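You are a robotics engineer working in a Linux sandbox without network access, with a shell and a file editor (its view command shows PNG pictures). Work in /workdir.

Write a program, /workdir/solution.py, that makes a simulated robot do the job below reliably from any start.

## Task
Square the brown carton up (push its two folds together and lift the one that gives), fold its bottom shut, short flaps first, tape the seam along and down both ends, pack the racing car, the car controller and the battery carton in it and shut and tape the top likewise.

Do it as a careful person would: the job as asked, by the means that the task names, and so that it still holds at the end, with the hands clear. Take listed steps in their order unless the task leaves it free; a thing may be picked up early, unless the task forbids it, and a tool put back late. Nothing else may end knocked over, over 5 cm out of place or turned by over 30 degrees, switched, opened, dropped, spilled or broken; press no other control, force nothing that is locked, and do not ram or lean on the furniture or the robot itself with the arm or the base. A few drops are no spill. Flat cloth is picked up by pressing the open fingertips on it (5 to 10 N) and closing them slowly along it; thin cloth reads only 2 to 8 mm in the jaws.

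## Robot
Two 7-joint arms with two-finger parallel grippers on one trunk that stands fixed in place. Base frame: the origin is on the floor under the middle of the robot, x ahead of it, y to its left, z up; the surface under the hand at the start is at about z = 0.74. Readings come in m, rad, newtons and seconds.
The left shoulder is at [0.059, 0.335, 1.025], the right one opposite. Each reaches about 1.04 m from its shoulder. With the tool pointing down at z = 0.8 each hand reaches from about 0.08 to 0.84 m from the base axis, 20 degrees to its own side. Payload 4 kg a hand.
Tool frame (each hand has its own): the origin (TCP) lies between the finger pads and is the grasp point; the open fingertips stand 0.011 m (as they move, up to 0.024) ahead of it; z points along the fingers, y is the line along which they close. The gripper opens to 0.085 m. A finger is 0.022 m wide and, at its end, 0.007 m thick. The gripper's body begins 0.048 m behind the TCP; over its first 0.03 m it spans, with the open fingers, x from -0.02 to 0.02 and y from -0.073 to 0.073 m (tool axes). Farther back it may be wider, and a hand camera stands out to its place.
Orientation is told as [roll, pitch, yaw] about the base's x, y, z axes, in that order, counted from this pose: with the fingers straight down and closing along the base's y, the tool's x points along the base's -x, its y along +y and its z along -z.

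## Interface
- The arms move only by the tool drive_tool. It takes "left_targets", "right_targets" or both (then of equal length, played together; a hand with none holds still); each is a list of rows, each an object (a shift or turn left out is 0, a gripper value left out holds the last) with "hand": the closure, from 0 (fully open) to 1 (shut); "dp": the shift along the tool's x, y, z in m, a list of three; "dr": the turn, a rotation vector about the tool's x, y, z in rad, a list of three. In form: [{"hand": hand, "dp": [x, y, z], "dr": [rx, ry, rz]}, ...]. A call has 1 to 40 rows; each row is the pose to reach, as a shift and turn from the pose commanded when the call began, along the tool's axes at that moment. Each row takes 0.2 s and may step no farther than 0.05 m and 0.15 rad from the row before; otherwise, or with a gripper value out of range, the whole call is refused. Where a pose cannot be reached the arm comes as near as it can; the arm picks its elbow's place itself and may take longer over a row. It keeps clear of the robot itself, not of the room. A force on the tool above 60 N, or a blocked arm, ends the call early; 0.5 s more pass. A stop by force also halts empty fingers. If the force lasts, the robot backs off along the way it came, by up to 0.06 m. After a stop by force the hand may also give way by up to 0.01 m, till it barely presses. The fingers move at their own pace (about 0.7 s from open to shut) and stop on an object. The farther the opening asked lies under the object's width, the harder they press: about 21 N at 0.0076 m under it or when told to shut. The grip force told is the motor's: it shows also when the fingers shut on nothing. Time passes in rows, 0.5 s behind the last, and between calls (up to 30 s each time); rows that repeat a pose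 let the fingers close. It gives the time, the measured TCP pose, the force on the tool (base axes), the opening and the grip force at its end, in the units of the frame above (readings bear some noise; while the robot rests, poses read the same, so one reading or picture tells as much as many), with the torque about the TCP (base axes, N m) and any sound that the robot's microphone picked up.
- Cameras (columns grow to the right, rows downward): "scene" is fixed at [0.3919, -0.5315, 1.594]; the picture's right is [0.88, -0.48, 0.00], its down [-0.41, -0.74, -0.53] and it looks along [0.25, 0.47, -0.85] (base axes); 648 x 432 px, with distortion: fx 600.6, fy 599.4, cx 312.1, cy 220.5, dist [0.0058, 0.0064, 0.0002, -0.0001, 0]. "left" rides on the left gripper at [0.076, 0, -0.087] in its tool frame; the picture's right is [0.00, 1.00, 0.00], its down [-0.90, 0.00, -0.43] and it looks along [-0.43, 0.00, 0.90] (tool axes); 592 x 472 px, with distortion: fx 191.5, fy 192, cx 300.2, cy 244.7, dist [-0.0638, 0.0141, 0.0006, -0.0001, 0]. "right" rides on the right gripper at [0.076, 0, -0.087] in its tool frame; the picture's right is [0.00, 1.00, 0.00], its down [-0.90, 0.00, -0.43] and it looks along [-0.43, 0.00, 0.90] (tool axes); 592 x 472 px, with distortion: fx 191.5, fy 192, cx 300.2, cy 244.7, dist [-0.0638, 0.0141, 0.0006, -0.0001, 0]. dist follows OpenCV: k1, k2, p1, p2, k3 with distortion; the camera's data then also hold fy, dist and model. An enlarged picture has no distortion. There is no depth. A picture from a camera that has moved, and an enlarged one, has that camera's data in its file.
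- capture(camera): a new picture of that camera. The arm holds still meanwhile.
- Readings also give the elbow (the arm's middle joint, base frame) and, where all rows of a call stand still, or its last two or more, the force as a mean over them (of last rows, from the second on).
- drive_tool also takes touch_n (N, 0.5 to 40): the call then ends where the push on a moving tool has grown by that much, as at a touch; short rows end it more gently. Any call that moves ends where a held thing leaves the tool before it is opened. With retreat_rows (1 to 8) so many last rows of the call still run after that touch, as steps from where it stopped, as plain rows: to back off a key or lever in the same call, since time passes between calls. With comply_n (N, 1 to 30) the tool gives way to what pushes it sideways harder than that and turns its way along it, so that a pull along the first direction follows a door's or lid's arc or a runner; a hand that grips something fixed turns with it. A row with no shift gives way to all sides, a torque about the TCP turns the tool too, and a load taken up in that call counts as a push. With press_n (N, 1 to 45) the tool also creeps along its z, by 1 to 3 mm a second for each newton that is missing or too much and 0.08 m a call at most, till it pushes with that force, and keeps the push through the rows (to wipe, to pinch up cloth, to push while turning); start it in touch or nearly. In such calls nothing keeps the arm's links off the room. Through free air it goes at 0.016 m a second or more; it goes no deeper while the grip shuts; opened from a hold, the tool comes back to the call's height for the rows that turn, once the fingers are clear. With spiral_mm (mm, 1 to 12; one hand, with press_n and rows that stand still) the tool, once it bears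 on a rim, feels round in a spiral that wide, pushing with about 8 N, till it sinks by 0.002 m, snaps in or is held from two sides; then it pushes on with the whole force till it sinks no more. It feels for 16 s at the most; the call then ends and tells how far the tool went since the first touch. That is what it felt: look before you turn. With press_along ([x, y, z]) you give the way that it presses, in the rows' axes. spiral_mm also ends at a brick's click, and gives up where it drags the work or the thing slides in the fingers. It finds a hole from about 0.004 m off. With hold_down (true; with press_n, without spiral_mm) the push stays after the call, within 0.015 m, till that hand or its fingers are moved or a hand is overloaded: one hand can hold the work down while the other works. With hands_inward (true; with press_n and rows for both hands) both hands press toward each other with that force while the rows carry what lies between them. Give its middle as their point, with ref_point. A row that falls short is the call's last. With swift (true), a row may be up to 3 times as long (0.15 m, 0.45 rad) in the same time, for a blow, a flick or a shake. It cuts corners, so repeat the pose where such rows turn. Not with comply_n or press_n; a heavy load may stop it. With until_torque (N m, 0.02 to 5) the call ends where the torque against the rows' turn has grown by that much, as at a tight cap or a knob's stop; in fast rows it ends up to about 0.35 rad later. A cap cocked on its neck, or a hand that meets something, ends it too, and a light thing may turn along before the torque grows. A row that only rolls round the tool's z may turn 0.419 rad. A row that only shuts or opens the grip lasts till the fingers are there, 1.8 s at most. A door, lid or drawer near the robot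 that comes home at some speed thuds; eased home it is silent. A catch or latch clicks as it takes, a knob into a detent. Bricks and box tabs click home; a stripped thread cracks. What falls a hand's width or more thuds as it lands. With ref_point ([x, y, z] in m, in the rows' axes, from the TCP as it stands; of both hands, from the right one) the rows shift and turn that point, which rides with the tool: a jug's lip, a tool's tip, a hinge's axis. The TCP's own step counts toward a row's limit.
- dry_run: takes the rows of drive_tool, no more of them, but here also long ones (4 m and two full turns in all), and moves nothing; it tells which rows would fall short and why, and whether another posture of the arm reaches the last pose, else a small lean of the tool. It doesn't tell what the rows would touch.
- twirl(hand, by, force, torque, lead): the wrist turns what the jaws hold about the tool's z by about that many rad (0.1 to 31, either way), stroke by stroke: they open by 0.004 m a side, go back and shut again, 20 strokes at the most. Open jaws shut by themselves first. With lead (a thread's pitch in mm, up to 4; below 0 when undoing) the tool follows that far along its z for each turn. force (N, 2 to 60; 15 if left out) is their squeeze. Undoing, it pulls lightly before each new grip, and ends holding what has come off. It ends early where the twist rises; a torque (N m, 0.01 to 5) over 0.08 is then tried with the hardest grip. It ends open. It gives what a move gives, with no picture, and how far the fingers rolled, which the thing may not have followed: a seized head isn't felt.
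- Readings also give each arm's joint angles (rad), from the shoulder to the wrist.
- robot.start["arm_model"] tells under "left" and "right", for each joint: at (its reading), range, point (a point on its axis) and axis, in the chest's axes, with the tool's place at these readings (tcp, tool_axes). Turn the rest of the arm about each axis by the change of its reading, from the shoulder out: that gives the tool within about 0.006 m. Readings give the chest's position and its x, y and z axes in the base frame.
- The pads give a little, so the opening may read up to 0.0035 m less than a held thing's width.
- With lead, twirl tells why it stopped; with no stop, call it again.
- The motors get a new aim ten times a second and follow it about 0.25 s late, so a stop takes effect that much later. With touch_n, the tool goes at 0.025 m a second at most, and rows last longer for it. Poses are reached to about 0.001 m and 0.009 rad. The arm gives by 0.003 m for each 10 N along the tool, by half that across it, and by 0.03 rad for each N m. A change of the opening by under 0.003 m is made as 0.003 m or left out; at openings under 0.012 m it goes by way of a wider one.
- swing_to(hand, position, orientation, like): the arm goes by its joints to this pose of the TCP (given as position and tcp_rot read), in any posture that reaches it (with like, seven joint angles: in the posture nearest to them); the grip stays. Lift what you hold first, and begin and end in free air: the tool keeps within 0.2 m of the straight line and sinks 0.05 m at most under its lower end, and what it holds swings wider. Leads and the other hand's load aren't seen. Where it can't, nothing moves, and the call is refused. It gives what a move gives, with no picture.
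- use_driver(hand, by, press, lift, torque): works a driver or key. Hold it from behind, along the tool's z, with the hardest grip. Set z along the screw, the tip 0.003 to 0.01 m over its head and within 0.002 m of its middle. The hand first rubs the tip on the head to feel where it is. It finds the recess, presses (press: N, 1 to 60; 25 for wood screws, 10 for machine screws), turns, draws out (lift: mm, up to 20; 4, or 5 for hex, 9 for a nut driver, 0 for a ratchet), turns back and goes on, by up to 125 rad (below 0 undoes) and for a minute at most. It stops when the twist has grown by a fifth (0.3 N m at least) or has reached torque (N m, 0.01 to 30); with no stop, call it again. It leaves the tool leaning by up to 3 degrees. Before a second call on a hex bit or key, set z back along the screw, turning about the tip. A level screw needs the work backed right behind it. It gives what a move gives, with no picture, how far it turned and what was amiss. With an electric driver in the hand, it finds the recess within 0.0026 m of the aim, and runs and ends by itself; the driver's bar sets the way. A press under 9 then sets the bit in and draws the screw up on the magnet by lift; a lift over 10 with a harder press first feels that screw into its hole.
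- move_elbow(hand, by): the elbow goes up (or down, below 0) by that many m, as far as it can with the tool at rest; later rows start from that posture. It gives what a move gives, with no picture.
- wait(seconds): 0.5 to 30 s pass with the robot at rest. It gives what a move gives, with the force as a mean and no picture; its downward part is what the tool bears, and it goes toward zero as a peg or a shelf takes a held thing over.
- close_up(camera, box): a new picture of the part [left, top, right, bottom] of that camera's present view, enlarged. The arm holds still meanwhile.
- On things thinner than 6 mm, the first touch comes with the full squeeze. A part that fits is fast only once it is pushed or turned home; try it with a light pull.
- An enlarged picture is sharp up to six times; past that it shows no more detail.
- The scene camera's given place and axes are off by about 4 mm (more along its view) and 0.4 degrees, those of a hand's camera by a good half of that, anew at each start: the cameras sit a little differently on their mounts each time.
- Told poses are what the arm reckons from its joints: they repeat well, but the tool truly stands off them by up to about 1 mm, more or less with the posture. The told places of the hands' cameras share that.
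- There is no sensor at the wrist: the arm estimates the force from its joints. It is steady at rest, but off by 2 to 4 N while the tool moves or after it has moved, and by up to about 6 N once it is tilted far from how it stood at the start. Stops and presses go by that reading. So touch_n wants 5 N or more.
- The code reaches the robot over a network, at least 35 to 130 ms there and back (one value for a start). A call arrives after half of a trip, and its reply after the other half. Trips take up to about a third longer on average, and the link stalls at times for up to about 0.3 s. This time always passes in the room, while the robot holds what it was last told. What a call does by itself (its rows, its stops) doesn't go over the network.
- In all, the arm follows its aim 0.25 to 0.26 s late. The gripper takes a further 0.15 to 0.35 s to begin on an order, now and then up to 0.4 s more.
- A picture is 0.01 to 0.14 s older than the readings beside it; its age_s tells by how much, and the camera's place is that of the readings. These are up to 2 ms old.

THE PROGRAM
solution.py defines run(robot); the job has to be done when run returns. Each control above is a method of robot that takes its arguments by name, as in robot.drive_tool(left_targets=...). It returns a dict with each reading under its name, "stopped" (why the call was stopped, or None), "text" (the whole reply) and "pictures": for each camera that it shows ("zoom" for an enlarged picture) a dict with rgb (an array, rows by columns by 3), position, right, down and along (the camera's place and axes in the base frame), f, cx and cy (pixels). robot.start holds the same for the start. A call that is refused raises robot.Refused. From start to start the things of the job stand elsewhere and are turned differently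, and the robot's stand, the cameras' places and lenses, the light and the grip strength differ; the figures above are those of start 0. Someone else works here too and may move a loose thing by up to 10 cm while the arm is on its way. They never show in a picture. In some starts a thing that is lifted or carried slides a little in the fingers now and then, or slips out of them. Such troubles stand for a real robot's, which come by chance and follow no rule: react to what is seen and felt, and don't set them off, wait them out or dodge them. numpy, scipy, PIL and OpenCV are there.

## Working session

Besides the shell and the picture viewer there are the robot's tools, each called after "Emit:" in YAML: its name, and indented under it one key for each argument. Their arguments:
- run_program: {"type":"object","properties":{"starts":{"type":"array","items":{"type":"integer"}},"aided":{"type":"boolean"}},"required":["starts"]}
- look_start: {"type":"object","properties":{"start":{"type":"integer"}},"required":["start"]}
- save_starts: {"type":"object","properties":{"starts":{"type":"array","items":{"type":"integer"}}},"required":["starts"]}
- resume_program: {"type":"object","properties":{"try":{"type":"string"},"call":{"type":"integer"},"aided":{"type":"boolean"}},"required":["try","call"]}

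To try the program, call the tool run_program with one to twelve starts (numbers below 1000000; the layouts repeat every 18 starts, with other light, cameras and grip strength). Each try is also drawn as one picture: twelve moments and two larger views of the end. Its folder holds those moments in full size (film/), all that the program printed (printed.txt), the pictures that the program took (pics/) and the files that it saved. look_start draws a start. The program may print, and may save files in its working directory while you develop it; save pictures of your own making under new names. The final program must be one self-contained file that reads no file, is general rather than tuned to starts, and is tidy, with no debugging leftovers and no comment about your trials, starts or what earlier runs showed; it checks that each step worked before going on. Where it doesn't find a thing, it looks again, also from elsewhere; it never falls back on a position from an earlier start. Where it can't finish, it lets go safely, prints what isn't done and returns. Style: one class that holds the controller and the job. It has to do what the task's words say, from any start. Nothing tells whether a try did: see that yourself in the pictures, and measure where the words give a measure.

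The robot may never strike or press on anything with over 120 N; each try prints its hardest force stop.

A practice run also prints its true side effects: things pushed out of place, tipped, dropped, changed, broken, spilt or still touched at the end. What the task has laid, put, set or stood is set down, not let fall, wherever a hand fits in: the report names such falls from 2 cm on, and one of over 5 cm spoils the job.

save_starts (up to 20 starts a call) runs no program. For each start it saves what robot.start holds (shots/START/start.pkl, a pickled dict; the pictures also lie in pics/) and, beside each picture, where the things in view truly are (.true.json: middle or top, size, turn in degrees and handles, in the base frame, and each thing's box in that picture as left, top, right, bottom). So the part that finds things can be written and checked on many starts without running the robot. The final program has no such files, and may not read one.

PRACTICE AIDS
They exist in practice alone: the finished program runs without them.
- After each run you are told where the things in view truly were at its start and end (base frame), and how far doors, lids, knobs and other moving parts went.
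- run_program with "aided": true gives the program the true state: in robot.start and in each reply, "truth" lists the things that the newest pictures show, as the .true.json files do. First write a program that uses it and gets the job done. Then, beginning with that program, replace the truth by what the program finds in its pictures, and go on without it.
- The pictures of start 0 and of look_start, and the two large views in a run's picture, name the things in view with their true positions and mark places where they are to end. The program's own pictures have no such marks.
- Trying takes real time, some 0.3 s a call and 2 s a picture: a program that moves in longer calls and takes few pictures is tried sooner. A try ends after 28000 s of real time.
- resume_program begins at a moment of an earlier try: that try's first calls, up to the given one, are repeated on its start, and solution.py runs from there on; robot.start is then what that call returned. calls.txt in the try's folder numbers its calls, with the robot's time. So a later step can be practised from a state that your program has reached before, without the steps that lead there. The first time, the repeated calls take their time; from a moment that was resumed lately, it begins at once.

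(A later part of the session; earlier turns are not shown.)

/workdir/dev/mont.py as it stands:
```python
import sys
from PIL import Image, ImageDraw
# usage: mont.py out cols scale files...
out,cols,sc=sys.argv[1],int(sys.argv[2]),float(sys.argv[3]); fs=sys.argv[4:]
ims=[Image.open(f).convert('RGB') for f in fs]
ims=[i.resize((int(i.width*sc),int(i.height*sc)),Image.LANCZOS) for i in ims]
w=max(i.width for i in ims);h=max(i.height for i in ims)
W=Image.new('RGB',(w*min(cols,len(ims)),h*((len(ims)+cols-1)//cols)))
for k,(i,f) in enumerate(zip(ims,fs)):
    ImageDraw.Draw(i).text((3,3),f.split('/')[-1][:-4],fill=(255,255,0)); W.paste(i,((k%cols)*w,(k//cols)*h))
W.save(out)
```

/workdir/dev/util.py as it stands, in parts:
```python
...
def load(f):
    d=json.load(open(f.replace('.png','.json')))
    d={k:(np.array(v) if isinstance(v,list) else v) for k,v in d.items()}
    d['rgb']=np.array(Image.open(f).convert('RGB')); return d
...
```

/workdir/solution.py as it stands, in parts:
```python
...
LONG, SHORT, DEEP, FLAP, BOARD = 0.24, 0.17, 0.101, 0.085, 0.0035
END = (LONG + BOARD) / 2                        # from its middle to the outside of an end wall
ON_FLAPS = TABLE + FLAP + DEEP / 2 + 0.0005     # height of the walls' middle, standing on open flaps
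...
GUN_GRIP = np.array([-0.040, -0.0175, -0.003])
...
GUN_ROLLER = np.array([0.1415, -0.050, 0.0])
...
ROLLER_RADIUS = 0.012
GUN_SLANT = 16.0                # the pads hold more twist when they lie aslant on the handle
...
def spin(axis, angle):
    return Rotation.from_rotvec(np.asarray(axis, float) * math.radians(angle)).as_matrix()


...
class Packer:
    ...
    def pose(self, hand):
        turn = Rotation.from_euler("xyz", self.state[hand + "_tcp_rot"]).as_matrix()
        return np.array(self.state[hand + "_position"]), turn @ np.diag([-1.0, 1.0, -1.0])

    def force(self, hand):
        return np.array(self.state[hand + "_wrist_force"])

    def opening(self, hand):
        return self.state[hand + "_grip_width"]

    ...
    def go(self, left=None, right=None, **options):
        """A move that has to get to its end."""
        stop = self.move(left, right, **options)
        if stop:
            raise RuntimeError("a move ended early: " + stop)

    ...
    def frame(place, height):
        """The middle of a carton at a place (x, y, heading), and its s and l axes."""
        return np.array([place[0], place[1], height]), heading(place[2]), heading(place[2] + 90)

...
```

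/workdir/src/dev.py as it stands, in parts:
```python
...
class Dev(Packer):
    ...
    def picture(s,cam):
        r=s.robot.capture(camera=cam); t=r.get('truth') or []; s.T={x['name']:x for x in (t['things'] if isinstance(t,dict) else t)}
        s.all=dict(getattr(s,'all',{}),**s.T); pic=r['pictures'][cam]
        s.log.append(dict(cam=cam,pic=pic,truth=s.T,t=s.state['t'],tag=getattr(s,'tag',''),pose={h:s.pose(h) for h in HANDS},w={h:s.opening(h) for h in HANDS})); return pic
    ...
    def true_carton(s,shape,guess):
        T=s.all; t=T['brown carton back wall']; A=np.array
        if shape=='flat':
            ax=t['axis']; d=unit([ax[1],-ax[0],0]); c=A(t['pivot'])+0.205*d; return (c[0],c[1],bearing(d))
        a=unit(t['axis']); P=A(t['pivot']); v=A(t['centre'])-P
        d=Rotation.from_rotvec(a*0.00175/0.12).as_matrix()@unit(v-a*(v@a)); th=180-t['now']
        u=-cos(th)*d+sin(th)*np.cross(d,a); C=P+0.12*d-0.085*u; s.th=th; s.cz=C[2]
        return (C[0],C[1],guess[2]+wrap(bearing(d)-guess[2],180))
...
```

```bash
cd /workdir && cat src/c_sight.py src/d_carton.py src/f_goods.py src/g_job.py
```

```text
    # ------------------------------------------------------------------ looking

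    def picture(self, camera):
        return self.robot.capture(camera=camera)["pictures"][camera]

    def survey(self):
        self.reach(self.view("left", np.array([0.56, 0.10, 1.17]), heading(180)),
                   self.view("right", np.array([0.52, -0.30, 1.17]), heading(180)), jaws={"left": 0, "right": 0})
        self.see_all([self.picture(camera) for camera in ("left", "right", "scene")])

    def find_good(self, name):
        x, y, _ = self.goods[name]
        self.reach(self.view("left", np.array([x - 0.02, y, TABLE + 0.27]), heading(200)))
        return self.see_good(name, self.picture("left"))

    def find_gun(self):
        x, y, _ = self.gun_home or self.gun_seen
        self.reach(right=self.view("right", np.array([x, y, TABLE + 0.3]), heading(10)), jaws={"right": 0})
        return self.see_gun(self.picture("right"))

    def find_carton(self, shape, guess):
        guess = guess or self.carton_seen
        middle, s, l = self.frame(guess, TABLE)
        if shape == "flat":
            pose = self.view("right", middle + 0.03 * X + 0.42 * Z, X)
        elif shape in ("lying", "standing"):
            pose = self.view("right", middle + 0.1 * X - 0.17 * Y + 0.44 * Z, X)
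        elif shape == "open":
            pose = self.view("right", middle + 0.06 * X - 0.15 * Y + 0.4 * Z, X)
        else:
            pose = self.view("right", middle + 0.1 * s - 0.17 * l + (0.36 if shape == "bottom up" else 0.3) * Z, s)
        self.reach(right=pose, jaws={"right": 0})
        return self.see_carton(shape, guess, [self.picture("right")] + [self.picture("left")] * (shape in ("bottom up", "shut")))

    def check_tape(self, height):
        middle, s, l = self.frame(self.place, height + DEEP / 2)
        self.reach(self.view("left", middle - 0.21 * s - 0.02 * l + 0.15 * Z, -l), self.aside("right"), jaws={"left": 0, "right": 0})
        self.picture("left")
        self.reach(self.aside("left"), self.view("right", middle + 0.21 * s - 0.02 * l + 0.15 * Z, -l))
        self.picture("right")

    # ------------------------------------------------------------------ setting the carton up

    @staticmethod
    def frame(place, height):
        """The middle of a carton at a place (x, y, heading), and its s and l axes."""
        return np.array([place[0], place[1], height]), heading(place[2]), heading(place[2] + 90)

    @staticmethod
    def near(place, other, distance, angle, period=180.0):
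        return math.dist(place[:2], other[:2]) < distance and abs(wrap(place[2] - other[2], period)) < angle

    def slide_flat(self, place):
        """Press two fingertips on the flat carton and slide it toward the place where it is opened."""
        turn = float(np.clip(wrap(FLAT_PLACE[2] - place[2]), -105, 105))
        start, end = np.array([*place[:2], TABLE + 2 * BOARD]), np.array([*FLAT_PLACE[:2], TABLE + 2 * BOARD])

        def touch(hand, share, height):
            side = 1 if hand == "left" else -1
            point = start + min(1, 2 * share) * (end - start) + height * Z
            point = point + side * 0.112 * heading(90 + turn * (np.clip(1.5 * share - 0.5, 0, 1) - 0.5))
            return fingertip(point, tools[hand], -Z)

        tools = {"left": axes(-Z, Y), "right": axes(-Z, X)}
        for hand in HANDS:
            spot = touch(hand, 0, 0)[0] - tip_length(0) * Z
            tools[hand] = self.within_reach(hand, lambda tool: fingertip(spot + 0.05 * Z, tool, -Z),
                                            tools[hand][:, 0], 12 * (hand == "left"))[1]
        self.reach(*[touch(hand, 0, 0.05) for hand in HANDS], jaws={"left": 0, "right": 0})
        self.go(*[touch(hand, 0, -0.004) for hand in HANDS], step=0.012)
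        self.go(*[[touch(hand, share, -0.004) for share in np.linspace(0, 1, 25)] for hand in HANDS], step=0.02)
        self.go(*[touch(hand, 1, 0.03) for hand in HANDS], step=0.012)
        self.go(*[touch(hand, 1, 0.15) for hand in HANDS])

    def square_up(self, place):
        """Push the two folds together, lift the one that gives, and bend the sleeve past square."""
        middle, s, l = self.frame(place, TABLE)
        crease = middle - (LONG - SHORT) / 2 * s + BOARD * Z

        def backstop(angle, squeeze, rise=0.0):
            lean = np.interp(angle, [20, 70], [0, 30])
            height = 0.001 + 0.022 * sin(lean)
            along = (LONG + SHORT) / 2 - squeeze + BOARD * sin(angle) - (height - 0.001) * cos(angle) / sin(angle)
            tool = leaning(s, lean, s)
            return middle + along * s + (height + rise) * Z + tool @ [FINGER[0], 0, -tip_length(0.06)], tool

        def lifter(angle, squeeze, press=-0.005, rise=0.0):
            lean = np.interp(angle, [30, 60, 90, 150], [12, 15, 15, 8])
            tool = leaning(-s, lean, -l)
            fold = crease + SHORT * (sin(angle) * Z - cos(angle) * s)
            edge = fold - BOARD * (sin(angle) * s + cos(angle) * Z)
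            drop = edge[2] - max(fold[2] + BOARD - JAWS * sin(lean) - press, TABLE + 0.003)
            point = edge - drop * Z + (drop * min(sin(lean) / cos(lean), cos(angle) / sin(angle)) + squeeze) * s
            return point + JAWS / 2 * (cos(lean) * s + sin(lean) * Z) - tip_length(JAWS) * tool[:, 2] + rise * Z, tool

        self.reach(backstop(2, -0.014, 0.08), lifter(2, -0.014, 0, 0.08), jaws={"left": 0.06, "right": JAWS})
        self.go(backstop(2, -0.014, 0.025), lifter(2, -0.014, 0, 0.025))
        self.go(backstop(2, -0.014), lifter(2, -0.014, 0), step=0.01)
        self.go(backstop(2, 0.027), lifter(2, 0.027), step=0.008)
        angles = np.arange(4.5, 92, 2.5)
        squeezes = np.interp(angles, [7, 20, 40, 70, 90], [0.027, 0.008, 0.003, 0.001, 0])
        self.go(list(map(backstop, angles, squeezes)), list(map(lifter, angles, squeezes)))
        self.go(right=lifter(90, 0, 0.004))
        self.go(left=[shifted(self.goal["left"], 0.04 * s + 0.02 * Z), shifted(self.goal["left"], 0.12 * s + 0.2 * Z)],
                jaws={"left": JAWS})
        self.go(right=[lifter(angle, 0, 0.003) for angle in np.arange(92.5, 133, 2.5)])
        self.wait(9)    # the creases take their set
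        self.go(right=shifted(self.goal["right"], 0.096 * Z - 0.024 * s), step=0.005)
        self.go(right=shifted(self.goal["right"], 0.06 * Z - 0.1 * s))

    def stand_up(self, place):
        """Squeeze the lying sleeve between its short walls and stand it on its top flaps."""
        middle, s, l = self.frame(place, TABLE + (SHORT + BOARD) / 2)
        there = np.array([WORK_PLACE[0], WORK_PLACE[1], ON_FLAPS]) - middle

        def hands(gap, shift, angle=0):
            poses = []
            for side in (1, -1):
                tool = axes(-side * cos(18) * s - sin(18) * l, -l)
                point, _ = fingertip(0.028 * Z + side * (LONG / 2 + BOARD + gap) * s, tool, -side * s, 0.06)
                poses.append((middle + shift + spin(s, angle) @ point, spin(s, angle) @ tool))
            return poses

        self.reach(*hands(0.06, 0.16 * Z), jaws={"left": 0.06, "right": 0.06})
        self.go(*hands(0.035, 0 * Z))
        self.go(*hands(-0.012, 0 * Z), step=0.007)
        self.go(*hands(-0.012, 0.09 * Z), step=0.02)
        ways = [hands(-0.012, 0.09 * Z + share * (there - 0.048 * Z), 90 * share) for share in np.linspace(0, 1, 19)]
        self.go(*map(list, zip(*ways)))
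        self.go(*hands(-0.012, there + 0.001 * Z, 90), step=0.008)
        self.go(*hands(0.03, there, 90), step=0.007)
        self.go(*hands(0.09, there + 0.17 * Z, 90))

    def drag_by_flap(self, place, height):
        """Pinch the upright long flap on the left and take the open carton to the work place."""
        turn = wrap(WORK_PLACE[2] - place[2] + 20, 180) - 20
        start = np.array([place[0], place[1], WORK_PLACE[2] - turn])

        def pinch(share, rise=0.0):
            middle, s, l = self.frame(start + share * (WORK_PLACE - start), height)
            return middle + (SHORT + BOARD) / 2 * l + (DEEP / 2 + FLAP - 0.012 + rise) * Z, axes(-Z, s)

        self.reach(pinch(0, 0.06), self.aside("right"), jaws={"left": 0.05})
        self.go(pinch(0), step=0.02)
        self.grip("left", 0)
        self.go([pinch(share) for share in np.linspace(0, 1, 2 + int(abs(turn) / 4))], step=0.015)
        self.grip("left", 0.04)
        self.lift("left", 0.06)

    def turn_over(self, place):
        """Squeeze the carton between its long walls and turn its taped bottom down."""
        def hands(gap, height, angle, at):
            middle, s, l = self.frame(at, height)
            poses = []
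            for side in (1, -1):
                camera = spin(l, -angle) @ -Z
                slant = 24 * cos(angle)
                tool = axes(-side * cos(slant) * l + sin(slant) * camera, camera)
                point = middle + side * (SHORT / 2 + BOARD / 2 + gap) * l
                rolled = FINGER[0] * (abs(sin(slant)) * side * l + (cos(slant) - 1) * np.sign(slant) * camera)
                poses.append((point + rolled - tip_length(0.06) * tool[:, 2], tool))
            return poses

        place, high = np.array(place), TABLE + 0.205
        self.reach(*hands(0.08, ON_FLAPS + 0.12, 0, place), jaws={"left": 0.06, "right": 0.06})
        self.go(*hands(0.03, ON_FLAPS, 0, place))
        self.go(*hands(-0.012, ON_FLAPS, 0, place), step=0.007)
        self.go(*hands(-0.012, high, 0, place), step=0.02)
        ways = [hands(-0.012, high, 180 * share, place + share * (WORK_PLACE - place)) for share in np.linspace(0, 1, 31)]
        self.go(*map(list, zip(*ways)))
        self.go(*hands(-0.012, ON_BOTTOM + 0.02, 180, WORK_PLACE), step=0.025)
        self.go(*hands(-0.012, ON_BOTTOM - 0.001, 180, WORK_PLACE), step=0.006)
        self.go(*hands(0.03, ON_BOTTOM, 180, WORK_PLACE), step=0.007)
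        self.go(*hands(0.10, ON_BOTTOM + 0.2, 180, WORK_PLACE))

    # ------------------------------------------------------------------ folding

    @staticmethod
    def on_flap(hinge, inward, radius, angle, tool, clear=0.0, opening=0.0):
        """The pose of a fingertip on the outside of a flap that is folded in by an angle.

        Open fingers straddle the flap, and the outer one pushes it.
        """
        push = cos(angle) * inward - sin(angle) * Z
        point = hinge + radius * (sin(angle) * inward + cos(angle) * Z) - (BOARD / 2 + clear) * push
        return fingertip(point, tool, push, opening, -np.sign(inward @ tool[:, 1]) if opening else 0)

    def holding_flaps(self, place, height, along, rise, lean=20):
        """The left hand's pose with a finger on each long flap."""
        middle, s, _ = self.frame(place, height)
        return fingertip(middle + along * s + ((DEEP + BOARD) / 2 + rise) * Z, leaning(-s, lean, -s), -Z, 0.05)

    def fold_flaps(self, place, height):
        """Fold the short flaps, then the long ones. The left hand ends holding them down.

        The open left hand holds both short flaps level till the first long flap lies on them.
        A fingertip that slides toward the crease presses the carton down instead of away.
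        """
        middle, s, l = self.frame(place, height)
        short_level, long_level = middle + (DEEP / 2 - BOARD) * Z, middle + DEEP / 2 * Z

        def far(angle, clear=0.0):
            tool = leaning(l, 11, -l)
            return self.on_flap(short_level + LONG / 2 * s + 0.017 * l, -s, 0.071, angle, tool, clear, JAWS)

        def near(angle, clear=0.0):
            angle = np.interp(angle, [-4, 25, 55, 75], [-4, 25, 73, 93])
            radius = np.interp(angle, [30, 90], [0.069, 0.052])
            tool = leaning(-s, 20, heading(place[2] - 130))
            return self.on_flap(short_level - LONG / 2 * s + 0.005 * l, s, radius, angle, tool, clear)

        def right(angle, clear=0.0):
            radius = np.interp(angle, [0, 30, 45, 60, 90], [0.078, 0.066, 0.055, 0.047, 0.043])
            return self.on_flap(long_level - (SHORT / 2 - 0.004) * l + 0.05 * s, l, radius, angle, leaning(-l, 45, -l), clear)

        def left(angle, clear=0.0):
            radius = np.interp(angle, [0, 60], [0.076, 0.0565])
            return self.on_flap(long_level + SHORT / 2 * l - 0.06 * s, -l, radius, angle, leaning(-s, 20, -s), clear, 0.05)

        angles = np.linspace(-4, 90, 21)
        self.reach(shifted(far(0, 0.025), 0.04 * Z), shifted(near(0, 0.025), 0.06 * Z), jaws={"left": JAWS, "right": 0})
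        self.go(far(0, 0.02), near(0, 0.02), step=0.025)
        self.go([far(angle) for angle in angles], [near(angle) for angle in angles])
        self.go(far(90, -0.003))
        self.go(right=[shifted(self.goal["right"], 0.04 * Z - 0.015 * s), shifted(self.goal["right"], 0.13 * Z - 0.03 * s)])
        self.go(right=[shifted(right(0, 0.05), 0.05 * Z - 0.08 * s), right(0, 0.03)])
        self.go(right=[right(angle) for angle in angles[:17]])
        self.note("r71")
        self.lift("left", 0.13)
        self.go(right=[right(angle) for angle in angles[17:]] + [right(90, -0.009)], step=0.006)
        self.note("r90")
        self.reach(shifted(left(0, 0.028), 0.04 * Z), jaws={"left": 0.05})
        self.go(left(0, 0.025), step=0.025)
        self.go([left(angle) for angle in angles])
        self.go(self.holding_flaps(place, height, -0.06, -0.013), step=0.004)
        self.note("held")
        self.go(right=[shifted(self.goal["right"], 0.02 * Z), shifted(self.goal["right"], 0.1 * Z - 0.08 * l)])

    # ------------------------------------------------------------------ the goods

    def grasps(self, name, place, across_length=False, offset=0.0):
        """Grasps on a thing, the upright ones first, each with the width between the pads."""
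        size = GOODS[name]["size"]
        ways = [(0, size[1]), (90, size[0])] if size[0] < 0.07 else [(0, size[1])]
        for tilt in (0, 10, 18, 26, 34, 42):
            for turn, width in ways[across_length:]:
                for flip in (0, 180):
                    along = heading(place[2] + turn + flip)
                    for side in (1, -1) if tilt else (1,):
                        tool = leaning(side * along, tilt, along)
                        low = np.array([place[0], place[1], TABLE + GOODS[name]["tips"]]) - offset * along
                        centre = low + (FINGER[0] * sin(tilt) + tip_length(width) * cos(tilt)) * Z
                        yield (centre + side * 0.008 * sin(tilt) * along, tool), width

    def take(self, pose, width):
        self.reach(shifted(pose, 0.08 * Z), jaws={"left": min(width + 0.028, JAWS)})
        self.go(shifted(pose, 0.045 * Z))
        self.go(pose, step=0.012)
        self.grip("left", 0)
        self.note("took")
        self.lift("left", 0.1, carrying=True)

    def set_down(self, pose, width):
        self.go(shifted(pose, 0.02 * Z), step=0.03, carrying=True)
        self.go(shifted(pose, 0.0005 * Z), step=0.006)
        self.note("set")
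        self.grip("left", width + 0.008)

    def park(self, name, spot):
        place = self.find_good(name)
        for pose, width in self.grasps(name, place):
            if self.wrist_distance("left", shifted(pose, 0.1 * Z)) > REACH + 0.015 or pose[1][2, 0] < -0.35:
                continue
            cost, _, joints = self.route("left", shifted(pose, 0.1 * Z))
            if cost > 0.3:
                continue
            ends = []
            for to in (0, 180):
                turn = spin(Z, to - place[2])
                end = np.array([*spot, 0]) + turn @ (pose[0] - [*place[:2], 0]), turn @ pose[1]
                above = shifted(end, 0.1 * Z)
                price, _, last = self.route("left", above, shifted(pose, 0.1 * Z), joints)
                ends.append((price + 100 * self.shortfall("left", [end], last)[0], to, end))
            price, to, end = min(ends, key=lambda entry: entry[0])
            if price < 0.3:
                break
        else:
            raise RuntimeError("the " + name + " is out of reach")
        self.take(pose, width)
        self.reach(shifted(end, 0.1 * Z), carrying=True)
        self.set_down(end, width + 0.01)
        self.lift("left", 0.12)
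        self.goods[name] = (*spot, to)

    def pack(self, name, place):
        middle, s, l = self.frame(place, TABLE + 2 * BOARD)
        slot = GOODS[name]["slot"]
        short = GOODS[name]["size"][0] < 0.07
        offset = 0 if short else 0.022 - slot[1]
        at = self.find_good(name)
        options = [grasp for grasp in self.grasps(name, at, short, offset) if grasp[0][1][2, 2] < -0.999]
        pose, width = min(options, key=lambda grasp: self.route("left", shifted(grasp[0], 0.1 * Z))[0])
        self.take(pose, width)
        end = middle + slot[0] * s + (slot[1] + offset) * l + (pose[0][2] - TABLE) * Z, axes(-Z, s if short else -l)
        above = shifted(end, (DEEP + FLAP + 0.012) * Z)
        self.go((self.goal["left"][0] * [1, 1, 0] + above[0][2] * Z, pose[1]), carrying=True)
        self.reach(above, carrying=True)
        self.set_down(end, width)
        self.go(above, step=0.03)

    # ------------------------------------------------------------------ the job

    def clear_goods(self):
        self.survey()
        for name, spot in zip(sorted(GOODS, key=lambda name: self.goods[name][0]), PARKING):
            self.park(name, spot)
        self.reach(self.aside("left"))

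    def open_carton(self):
        place = self.find_carton("flat", None)
        for _ in range(3):
            if self.near(place, FLAT_PLACE, 0.025, 8, 360):
                break
            self.slide_flat(place)
            place = self.find_carton("flat", FLAT_PLACE)
        self.square_up(place)
        middle, s, _ = self.frame(place, 0)
        self.place = (*(middle + SHORT / 2 * s)[:2], place[2])

    def stand_carton(self):
        place = self.find_carton("lying", self.place)
        assert self.th > 70
        self.stand_up(place)
        self.place = (*WORK_PLACE[:2], self.place[2])

    def shut(self, height):
        shape = "standing" if height == ON_FLAPS else "open"
        place = self.find_carton(shape, self.place)
        assert self.th > 70
        for _ in range(3):
            if self.near(place, WORK_PLACE, 0.01, 3):
                break
            self.drag_by_flap(place, height)
            self.reach(self.aside("left"))
            place = self.find_carton(shape, WORK_PLACE)
        self.fold_flaps(place, height)
        self.place = self.find_carton("bottom up" if height == ON_FLAPS else "shut", place)

    def tape(self, height):
        place = self.find_gun()
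        self.gun_home = self.gun_home or place
        self.take_gun(place)
        self.tape_seam(self.place, height)
        self.return_gun()
        self.check_tape(height)

    def flip(self):
        self.turn_over(self.find_carton("bottom up", self.place))
        self.place = WORK_PLACE

    def pack_goods(self):
        self.reach(self.aside("left"))
        for name in GOODS:
            self.place = self.find_carton("open", self.place)
            self.reach(right=self.aside("right"))
            self.pack(name, self.place)
            self.reach(self.aside("left"))

    def steps(self):
        return [self.clear_goods, self.open_carton, self.stand_carton, lambda: self.shut(ON_FLAPS), lambda: self.tape(ON_FLAPS),
                self.flip, self.pack_goods, lambda: self.shut(ON_BOTTOM), lambda: self.tape(ON_BOTTOM),
                lambda: self.reach(self.aside("left"), self.aside("right"))]
```

```bash
cd /workdir && cat dev/mv.py dev/scan.py dev/last.sh dev/util.py; tail -30 runs/052_start8/printed.txt; ls runs/052_start8 runs/052_start8/film runs/052_start8/pics; cat runs/052_start8/calls.txt | tail -40 | cut -c1-150
```

```text
import sys,pickle,glob,numpy as np
np.set_printoptions(precision=1,suppress=True,linewidth=200)
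d=glob.glob('/workdir/runs/%s*'%sys.argv[1])[0]; M=pickle.load(open(d+'/moves.pkl','rb')); t0,t1=float(sys.argv[2]),float(sys.argv[3]); what=sys.argv[4] if len(sys.argv)>4 else 'F'
for m in M:
    if t0<=m['t']<=t1:
        o='%.1f %s:%s'%(m['t'],*(m['where'][0] if m['where'] else ('',''))); 
        for h in ('left','right'):
            if 'F' in what: o+=' %s%s w%.0f'%(h[0].upper(),m['F'][h],m['w'][h]*1e3)
            if 'p' in what: o+=' p'+np.array2string(m['pose'][h][0]*1e3,precision=0)
            if 'e' in what: o+=' e'+np.array2string((m['pose'][h][0]-m['rows'][-1][h][0])*1e3,precision=0)
            if 'q' in what: o+=' q'+np.array2string(m['q'][h],precision=2)
        print(o,(m['stop'] or '')[:50],' '.join(l[7:] for l in m['text'].split('\n') if l.startswith('heard')))
import sys; sys.argv=sys.argv[:1]; __name__='x'
exec(open('/workdir/src/fake.py').read())
class S(Fake):
    def drive(s,rows,jaws,options):
        for r in rows[::-1][::3][::-1]:
            for h in HANDS:
                if np.allclose(r[h][0],s.last[h][0]): continue
                q,m=s.inverse(h,r[h],s.joints(h)); s.state[h+'_joint angles']=q; s.worst[h]=max(s.worst[h],m if s.on else 0)
            s.last=r
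        s.on=True; s.aim=rows[-1]; s.state['text']='snap'
def test(place,height):
    s=S(8); s.last=s.aim; s.worst=dict(left=0,right=0); s.on=False
    s.reach(s.holding_flaps(place,height,-0.06,0),s.aside('right'))
    turn=(np.diag([1.0,-1.0,-1.0])@spin(Y,GUN_SLANT)).T; s.gun_in_hand=(-turn@GUN_GRIP,turn)
    s.reach(right=s.gun_roll((0.6,-0.55,10))[-1]); s.worst=dict(left=0,right=0)
    s.tape_seam(place,height); return max(s.worst.values())
for x,y in ((0.44,-0.16),(0.46,-0.14),(0.46,-0.18),(0.46,-0.21),(0.48,-0.13),(0.48,-0.16),(0.48,-0.19),(0.50,-0.14),(0.5,-0.18)):
    print(x,y,' | '.join(' '.join('%2.0f'%(1e3*test((x,y,a),h)) for a in (14,20,26,32,38)) for h in (ON_FLAPS,ON_BOTTOM)))
#!/bin/bash
# montage of last n pics of newest run
cd /workdir; D=$(ls -d runs/* | tail -n 1); python3 dev/mont.py tmp/m.png ${2:-3} ${3:-1} $(ls $D/pics/*.png | tail -n $1); tail -n 1 $D/calls.txt; date
import json,sys,numpy as np,cv2,math,glob
sys.path.insert(0,'/workdir/dev')
from base import *
from PIL import Image
def load(f):
    d=json.load(open(f.replace('.png','.json')))
    d={k:(np.array(v) if isinstance(v,list) else v) for k,v in d.items()}
    d['rgb']=np.array(Image.open(f).convert('RGB')); return d
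def rays(pic,uv):
    uv=np.atleast_2d(np.asarray(uv,float))
    K=np.array([[pic['f'],0,pic['cx']],[0,pic.get('fy') or pic['f'],pic['cy']],[0,0,1]])
    n=cv2.undistortPoints(uv.reshape(-1,1,2),K,np.array(pic['dist'],float) if pic.get('dist') is not None else None).reshape(-1,2)
    return n[:,:1]*pic['right']+n[:,1:]*pic['down']+pic['along']
def onz(pic,uv,z):
    d=rays(pic,uv); return pic['position']+d*((z-pic['position'][2])/d[:,2:])
def tri(obs):
    M=np.zeros((3,3));b=np.zeros(3)
    for pic,uv in obs:
        d=unit(rays(pic,uv)[0]); P=np.eye(3)-np.outer(d,d); M+=P; b+=P@pic['position']
    return np.linalg.solve(M,b)
def ortho(pic,o,ex,ey,nx,ny,res):
    i,j=np.meshgrid(np.arange(nx),np.arange(ny))
    P=o+i.reshape(-1,1)*res*ex+j.reshape(-1,1)*res*ey
    uv=project(pic,P).astype(np.float32).reshape(ny,nx,2)
    return cv2.remap(pic['rgb'],uv[...,0],uv[...,1],cv2.INTER_LINEAR)
   round t284 L [-2.2  0.2  8.9] R [2.3 1.5 5.1] w 50.0 25.5 
   in t285 L [-2.2  0.2  8.6] R [ 2.4  1.5 -1.4] w 50.0 25.2 
   down t288 L [-2.1  0.3  9. ] R [8.6 4.8 4.3] w 50.0 28.9 snap
   cut50 t290 L [-2.   0.2  8.6] R [ 0.4  1.6 -2.1] w 50.0 22.9 
   cut53 t291 L [-2.2  0.   8.6] R [ 0.3  2.  -1.2] w 50.0 22.9 
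   cut56 t292 L [-0.9  0.1  8.5] R [-4.  -0.5  1.8] w 50.0 22.9 
   cut59 t293 L [0.1 1.1 9.1] R [-8.3 -3.1  5.3] w 50.0 22.9 
   off t300 L [-2.2  2.5  0.1] R [ 0.7  0.7 -3. ] w 59.9 22.9 
runs/052_start8:
calls.txt
film
film.png
moves.pkl
pics
printed.txt
solution.py

runs/052_start8/film:
00_182s.png
01_192s.png
02_203s.png
03_217s.png
04_230s.png
05_244s.png
06_257s.png
07_271s.png
08_288s.png
09_304s.png
10_321s.png
11_321s.png

runs/052_start8/pics:
200_left.json
200_left.png
203_right.json
203_right.png
125 239.7 s capture
126 241.3 s drive_tool
127 242.4 s drive_tool
128 244.0 s drive_tool
129 245.6 s drive_tool
130 250.5 s drive_tool
131 251.7 s drive_tool
132 254.5 s drive_tool
133 257.1 s drive_tool
134 257.3 s capture
135 258.7 s drive_tool
136 261.9 s drive_tool
137 263.6 s drive_tool
138 267.0 s drive_tool
139 268.7 s drive_tool
140 271.1 s drive_tool
141 275.0 s drive_tool
142 277.8 s drive_tool
143 279.2 s drive_tool
144 281.2 s drive_tool
145 284.1 s drive_tool
146 285.3 s drive_tool
147 287.9 s drive_tool
148 289.4 s drive_tool
149 290.2 s drive_tool
150 291.0 s drive_tool
151 291.8 s drive_tool
152 292.7 s drive_tool
153 293.9 s drive_tool
154 296.7 s drive_tool
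155 299.7 s drive_tool
156 302.1 s drive_tool
157 303.7 s drive_tool
158 308.6 s drive_tool
159 311.6 s drive_tool
160 313.2 s drive_tool
161 316.9 s drive_tool
162 317.1 s capture
163 321.3 s drive_tool
164 321.4 s capture
```

```bash
cd /workdir && python3 dev/mont.py tmp/m.png 2 1 runs/052_start8/film/07_271s.png runs/052_start8/film/08_288s.png runs/052_start8/pics/200_left.png runs/052_start8/pics/203_right.png; ls runs/038*/film runs/038*/pics; grep -n "def " runs/038*/solution.py | tail -20; tail -30 runs/038*/printed.txt | cut -c1-200
```

```text
runs/038_start13/film:
00_222s.png
01_222s.png
02_234s.png
03_234s.png
04_241s.png
05_241s.png
06_255s.png
07_255s.png
08_260s.png
09_260s.png
10_274s.png
11_274s.png

runs/038_start13/pics:
193_scene.json
193_scene.png
194_right.json
194_right.png
209_right.json
209_right.png
210_scene.json
210_scene.png
215_left.json
215_left.png
216_zoom.json
216_zoom.png
232:    def tipat(sg,phi,r=0.06,gap=0):
242:def fold_pair(s,hinge_s,hinge_z,i_left,C,Rs,r=0.06):
243:    def tipat(h,phi,gap=0):
250:def short_pair(s,tops=(120,135)):
255:    def sweep(f0,f1):
261:def long_pair(s):
267:    def sweep(f0,f1):
274:def flap_tip(H,i,R,phi,r,gap=0):
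278:def long_flaps(s):
298:def inhand(s):
303:def take_gun(s,c,a):
305:    def at(hp,G): return hp+G@(GRIP-heel),G@GT
312:def gun_at(P,al,d):
315:def hold_pose(C,d,sa,h,lean=20,la=0):
318:def hold_flaps(s,a1):
322:def ih(s):
324:def heard(s): return ' '.join(l for l in s.last['text'].split('\n') if l.startswith(('heard','stopped')))[:60]
325:def glog(s,tag):
327:def run(robot):
333:    def gun(P,al):
held t241.4  L [ 0.2 -1.3 15.7] R [-1.   2.8 -2.6] M-0.31 w 0.022 (array([ 38., -17.,   1.]), 0.6)
[ 0.5406 -0.1435  0.876 ] [0.996  0.0898 0.    ]
corner t244.2  L [ 0.4 -1.7 15.5] R [-1.1  1.6 -4.8] M-0.04 w 0.022 (array([ 39., -17.,   0.]), 0.8)
down0.0020 t245.5 heard: rip L [ 0.7 -1.7 15.3] R [-4.4  3.  -2.8] M0.29 w 0.022 (array([ 39., -17.,   0.]), 0.0)
down0.0030 t246.9 heard: rip L [ 0.8 -1.7 15.4] R [-6.6  1.5 -3.5] M0.32 w 0.022 (array([ 38., -17.,  -0.]), -0.7)
down0.0040 t248.3  L [ 1.1 -1.8 15.2] R [-7.   1.9 -4.2] M0.36 w 0.022 (array([ 39., -17.,  -1.]), -0.8)
down0.0050 t249.7 heard: rip L [ 1.2 -1.7 15.2] R [-6.9  1.8 -3.7] M0.44 w 0.0223 (array([ 38., -16.,  -1.]), -0.7)
down0.0065 t251.0  L [ 1.8 -2.1 15.1] R [-9.   2.7 -4. ] M0.56 w 0.0223 (array([ 38., -16.,  -1.]), -0.8)
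down0.0080 t252.4  L [ 2.4 -2.3 15.1] R [-7.8  3.2 -1.6] M0.37 w 0.0229 (array([ 38., -15.,  -1.]), -0.7)
down0.0100 t253.8  L [ 2.9 -2.5 14.7] R [-10.3   3.7  -2.5] M0.55 w 0.0229 (array([ 38., -16.,  -1.]), -0.8)
al42 t256.9  L [ 1.8 -2.  15.4] R [ 0.   3.  -5.3] M0.04 w 0.0229 (array([ 38., -15.,  -0.]), -0.4)
al48 t257.9  L [ 1.9 -2.2 15.1] R [ 0.3  2.4 -4.4] M-0.03 w 0.0229 (array([ 39., -16.,  -1.]), -0.5)
al54 t258.9  L [ 2.2 -2.2 15. ] R [-5.1  2.2 -1.1] M0.38 w 0.0229 (array([ 38., -15.,   0.]), 0.0)
off t260.3  L [ 1.7 -1.8 15.4] R [ 0.5  3.5 -4.7] M0.03 w 0.0229 (array([ 38., -16.,   0.]), -0.2)
[ 0.5426 -0.1435  0.876 ] [0.996  0.0896 0.    ]
```

View /workdir/tmp/m.png

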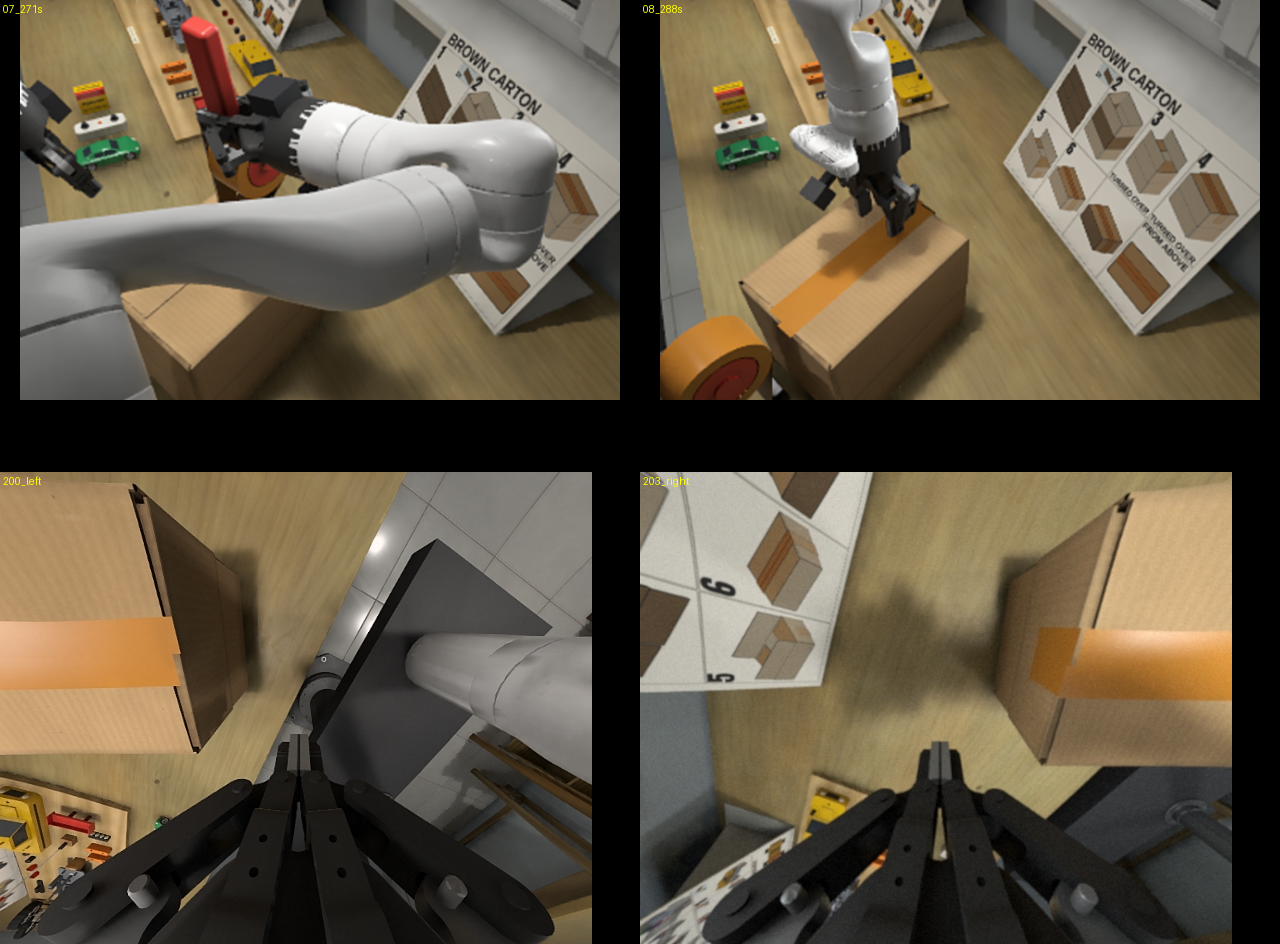

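```bash
cd /workdir && python3 - <<'E'
import json,glob
f=sorted(glob.glob('shots/8/pics/*scene.true.json'))[0]
T=json.load(open(f)); T=T['things'] if isinstance(T,dict) else T
for t in T:
    if 'gun' in t['name'] or 'tape' in t['name'] or 'back wall' in t['name']: print(t)
print([t['name'] for t in T])
E
python3 dev/mv.py 051 255 290 Fe
```

```text
{'name': 'brown carton back wall', 'centre': [0.557, -0.18, 0.752], 'moves': 'turns', 'axis': [-0.88, 0.48, 0.0], 'pivot': [0.499, -0.286, 0.75], 'now': 178.0, 'shut_open': [90.0, 0.0], 'box': [241, 269, 331, 423]}
['racing car', 'brown carton inside', 'car controller', 'battery carton', 'spoiler', 'brown carton back bottom flap', 'brown carton right bottom flap', 'brown carton back wall', 'lamp bar', 'brown carton right wall', 'brown carton left bottom flap', 'aerial tube', 'brown carton front bottom flap', 'bumper', 'brown carton back top flap', 'brown carton right top flap']
257.1 tape_seam:619 L[-1.2  0.8 12.9] w51 e[ 2. -1. 13.] R[2.3 0.7 0.6] w22 e[-0. -1.  0.]  
258.7 tape_seam:621 L[-1.3  0.7 12.8] w51 e[ 2. -1. 13.] R[ 7.1  4.8 -1.5] w23 e[1. 0. 2.]  
261.9 tape_seam:623 L[-1.3  0.6 12.6] w51 e[ 2. -2. 13.] R[ 6.4  1.8 -2.7] w23 e[1. 0. 1.]  rip, rip
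263.6 tape_seam:625 L[-1.3  0.6 12.5] w51 e[ 2. -2. 13.] R[4.8 2.8 1.4] w22 e[0. 0. 3.]  rip
267.0 tape_seam:627 L[-1.1  0.6 12.7] w51 e[ 2. -2. 13.] R[3.5 0.6 7.7] w22 e[-1.  1.  5.]  rip, rip
268.7 tape_seam:629 L[-4.   1.6 -2.4] w49 e[  70. -145.  -15.] R[ 2.9  0.9 -0.6] w22 e[-1.  1.  5.] stopped in row 3 (left hand): the held thing left  
271.1 tape_seam:629 L[-2.2  2.  -1.2] w49 e[-1. -0.  0.] R[ 0.3  1.4 11.6] w22 e[-1.  1.  5.]  
275.0 tape_seam:630 L[-2.3  2.  -1.4] w49 e[-1. -0.  0.] R[2.3 1.1 6.2] w23 e[1. 0. 1.]  rip, rip
277.8 tape_seam:633 L[ 0.7 -0.6 -1.3] w49 e[-1.  0.  1.] R[1.9 1.7 6.1] w23 e[1. 0. 1.]  
279.2 tape_seam:634 L[-2.2  0.1  8.3] w50 e[-0.  1.  8.] R[2.1 1.7 5.9] w23 e[1. 0. 1.]  
281.2 tape_seam:635 L[-2.4  0.6  9.1] w50 e[-0.  1.  7.] R[1.3 2.1 3.7] w23 e[-0. -0. -0.]  rip
282.9 tape_seam:637 L[-2.1  0.2  8.5] w50 e[-0.  1.  7.] R[-0.3  0.3  7.8] w23 e[-1. -0.  0.]  
285.9 tape_seam:639 L[-2.2  0.   8.5] w50 e[-0.  1.  7.] R[ 4.5  3.1 12.8] w31 e[1. 1. 2.]  rip
287.1 tape_seam:641 L[-2.1 -0.1  8.6] w50 e[-0.  1.  7.] R[-0.2  2.2 11.8] w34 e[-1.  1.  2.]  rip
288.0 tape_seam:643 L[-2.   0.   8.6] w50 e[0. 1. 7.] R[-1.2  2.2 13.1] w35 e[-0.  0.  3.]  
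288.8 tape_seam:643 L[-1.8 -0.4  8.4] w50 e[0. 1. 7.] R[-1.4  0.8 13.2] w36 e[-1.  1.  3.]  rip
289.7 tape_seam:643 L[-1.8 -0.2  8.4] w50 e[0. 1. 7.] R[-1.2 -0.4 15. ] w37 e[-1.  1.  4.]  
```

```bash
cd /workdir && cat > src/x1.py <<'E'
def roller(s,seam,tag):
    s.picture('right'); g=s.T.get('red tape gun'); top,S,L=seam
    if g is None: s.picture('scene'); g=s.T.get('red tape gun')
    c=np.array(g['centre']); h=np.array(g['handles'][0]); 
    try: box='%.4f %.4f %.1f'%s.true_carton('x',s.place)
    except KeyError: box='?'
    f=lambda p:np.array([(p-top)@S+END,(p-top)@L,(p-top)[2]])*1e3
    p,R=s.pose('right'); o,G=s.gun_in_hand
    print('  ',tag,'c',f(c),'h',f(h),'c_exp',f(p+R@o),'roller_exp',f(p+R@(o+G@GUN_ROLLER)),box)
    F=s.force('right'); print('       F',np.array([F@S,F@L,F[2]+4.4]),'w%.1f'%(s.opening('right')*1e3),' '.join(x[7:] for x in s.sounds[getattr(s,'ns',0):])); s.ns=len(s.sounds)
    return g
def run(robot):
    s=Dev(robot); s.place=(0.4679,-0.1722,25.5); s.gun_home=(0.538,-0.478,-14.0)
    turn=(np.diag([1.0,-1.0,-1.0])@spin(Y,GUN_SLANT)).T; s.gun_in_hand=(-turn@GUN_GRIP,turn)
    seam=s.frame(s.place,ON_FLAPS+(DEEP+BOARD)/2); gun=partial(s.gun_at,seam); wall=-END-ROLLER_RADIUS
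    try:
        print(roller(s,seam,'start'))
        s.go(right=gun(-END,0.016,26),step=0.005); roller(s,seam,'up')
        s.go(right=gun(wall-0.012,0.014,22),step=0.005); roller(s,seam,'out')
        s.go(right=gun(wall-0.012,-0.008,20),step=0.005); roller(s,seam,'round')
        s.go(right=gun(wall+0.005,-0.008,20),step=0.004); roller(s,seam,'in')
        for k in (0.02,0.032,0.044,0.056):
            s.go(right=gun(wall+0.007,-k,20),step=0.005); roller(s,seam,'down')
        for a in (44,50,54,58):
            s.go(right=gun(wall+0.003,-0.056,a)); roller(s,seam,'cut%d'%a)
            if 'snap' in ' '.join(s.sounds): break
        s.go(right=gun(wall-0.025,-0.05,a),step=0.01); s.picture('scene')
    finally: pickle.dump(s.moves,open('moves.pkl','wb'))
E
cat src/[a-g]_*.py src/dev.py src/x1.py > solution.py
```

```text
(no output)
```

Emit:
resume_program:
  try: "051_start8"
  call: 144
  aided: true

```text
start 8: the program ran to its end; ended at 297 s after 21 calls; force stops 0; side effects: parcel back bottom is still touched; parcel front bottom is still touched; parcel gun is still touched; picture: runs/053_start8/film.png
truly, at the start (base frame, m): racing car middle [0.407, 0.065, 0.758], turned 96.0 degrees; brown carton inside top [0.599, -0.01, 0.828], turned -119.0 degrees; car controller middle [0.515, 0.179, 0.756], turned -117.0 degrees; battery carton middle [0.787, 0.203, 0.766], turned -27.0 degrees; spoiler middle [0.615, 0.355, 0.771], turned -90.0 degrees; brown carton back bottom flap middle [0.474, -0.135, 0.752], turned to 0.0 degrees (shut 90.0, open 0.0); brown carton right bottom flap middle [0.461, -0.168, 0.745], turned to -0.0 degrees (shut 90.0, open 0.0); brown carton back wall middle [0.557, -0.18, 0.752], turned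 to 178.0 degrees (shut 90.0, open 0.0); lamp bar middle [0.57, 0.428, 0.76], turned -90.0 degrees; brown carton right wall middle [0.54, -0.211, 0.745], turned to 2.0 degrees (shut 90.0, open 0.0); brown carton left bottom flap middle [0.576, 0.043, 0.749], turned to 0.0 degrees (shut 90.0, open 0.0); aerial tube middle [0.65, 0.485, 0.818], turned -90.0 degrees; brown carton front bottom flap middle [0.556, 0.014, 0.742], turned to 0.0 degrees (shut 90.0, open 0.0); bumper middle [0.57, 0.492, 0.762], turned -90.0 degrees; brown carton back top flap middle [0.639, -0.225, 0.752], turned to 0.0 degrees (shut 90.0, open 0.0); brown carton right top flap middle [0.619, -0.254, 0.745], turned to -0.0 degrees (shut 90.0, open 0.0)
truly, at the end (base frame, m): brown carton middle [0.432, -0.093, 0.876], turned -154.0 degrees; racing car middle [0.375, 0.31, 0.758], turned 0.0 degrees; brown carton inside top [0.47, -0.171, 0.921], turned -154.0 degrees; car controller middle [0.375, 0.4, 0.756], turned -180.0 degrees; battery carton middle [0.375, 0.49, 0.766], turned -180.0 degrees; brown carton left bottom flap middle [0.537, -0.137, 0.923], turned to 90.0 degrees (shut 90.0, open 0.0); red tape gun middle [0.26, -0.269, 1.007], turned 26.0 degrees; brown carton front bottom flap middle [0.451, -0.132, 0.927], turned to 90.2 degrees (shut 90.0, open 0.0); brown carton back bottom flap middle [0.483, -0.214, 0.927], turned to 90.2 degrees (shut 90.0, open 0.0); brown carton left wall middle [0.577, -0.12, 0.876], turned to 87.8 degrees (shut 90.0, open 0.0); brown carton right bottom flap middle [0.397, -0.209, 0.923], turned to 90.0 degrees (shut 90.0, open 0.0); brown carton back wall middle [0.502, -0.252, 0.876], turned to 92.2 degrees (shut 90.0, open 0.0); brown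 carton right wall middle [0.358, -0.226, 0.876], turned to 87.8 degrees (shut 90.0, open 0.0); brown carton back top flap middle [0.502, -0.252, 0.783], turned to 1.3 degrees (shut 90.0, open 0.0); brown carton right top flap middle [0.357, -0.226, 0.787], turned to 0.0 degrees (shut 90.0, open 0.0); carton leaflet middle [0.921, -0.131, 0.873], turned -90.0 degrees
truly, parts that move: brown carton back bottom flap turns from 90 (shut) to 0 (open) degrees: 0 at the start, 0 to 90.3 on the way, 90.2 at the end; brown carton right bottom flap turns from 90 (shut) to 0 (open) degrees: -0 at the start, -0 to 90 on the way, 90 at the end; brown carton back wall turns from 90 (shut) to 0 (open) degrees: 178 at the start, 92.2 to 178 on the way, 92.2 at the end; brown carton right wall turns from 90 (shut) to 0 (open) degrees: 2 at the start, 2 to 87.8 on the way, 87.8 at the end; brown carton left bottom flap turns from 90 (shut) to 0 (open) degrees: 0 at the start, 0 to 90 on the way, 90 at the end; brown carton front bottom flap turns from 90 (shut) to 0 (open) degrees: 0 at the start, 0 to 90.3 on the way, 90.2 at the end; brown carton back top flap turns from 90 (shut) to 0 (open) degrees: 0 at the start, 0 to 1.4 on the way, 1.3 at the end; brown carton right top flap turns from 90 (shut) to 0 (open) degrees: -0 at the start, -0 to -0 on the way, 0 at the end
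   start c [-100.     1.8  116.8] h [-192.6    2.8  139.8] c_exp [-101.5   -0.   116.4] roller_exp [ 3.1 -0.3  8.8] 0.4668 -0.1727 25.9
       F [2.1 1.3 8.1] w22.6 
{'name': 'red tape gun', 'centre': [0.267, -0.266, 1.045], 'size': [0.307, 0.125, 0.058], 'yaw': 25.0, 'tilt': 89, 'foot_top_z': [0.924, 1.166], 'handles': [[0.183, -0.305, 1.068]]}
   up c [-103.5    1.3  119.8] h [-195.2    1.8  145.8] c_exp [-104.5   -0.6  120.4] roller_exp [-1.1 -0.6 11.6] 0.4668 -0.1727 25.9
       F [ 2.3 -0.   3.7] w21.8 
   out c [-133.5    1.2  109.8] h [-224.3    1.3  134.8] c_exp [-134.7   -0.6  111.6] roller_exp [-26.5  -0.6   7.6] 0.4668 -0.1727 25.9
       F [8.5 0.1 7.9] w22.6 
   round c [-142.     1.9   76.7] h [-227.     2.6  120.8] c_exp [-140.5    0.3   87.7] roller_exp [-30.1   1.8 -13.9] 0.4668 -0.1727 25.9
       F [ 3.6  0.7 13.5] w28.5 
   in c [-124.6    1.4   75.8] h [-210.9    1.6  114.8] c_exp [-122.8    0.1   85.4] roller_exp [ -9.6   0.5 -13. ] 0.4668 -0.1727 25.9
       F [ 2.7 -0.8  4.6] w28.1 
   down c [-122.3    1.4   64.8] h [-207.3    2.1  106.8] c_exp [-120.3   -0.3   74.4] roller_exp [ -9.3   0.4 -26.6] 0.4668 -0.1727 25.9
       F [ 4.7 -0.4 11.8] w28.1 
   down c [-123.7    0.9   49.8] h [-206.4    1.6   96.8] c_exp [-120.2   -0.4   61.7] roller_exp [ -9.5   0.  -39.7] 0.4668 -0.1727 25.9
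       F [ 9.7  0.5 11.4] w29.6 
   down c [-124.1    0.    36.8] h [-204.6    0.8   86.8] c_exp [-119.5   -1.4   49. ] roller_exp [ -9.3  -1.5 -52.9] 0.4668 -0.1727 25.9
       F [ 9.6 -0.5 10.8] w30.7 snap
   down c [-124.1    0.    23.8] h [-203.7    0.3   74.7] c_exp [-119.5   -2.1   36.9] roller_exp [ -9.5  -1.8 -65.2] 0.4668 -0.1727 25.9
       F [11.6 -0.9  9.4] w31.1 
   cut44 c [-79.8   2.2  72.7] h [-151.9    2.2  134.8] c_exp [-76.7  -0.1  75.6] roller_exp [-11.7   0.1 -59.6] 0.4668 -0.1727 25.9
       F [ 0.6 -0.4  2.7] w24.8
```

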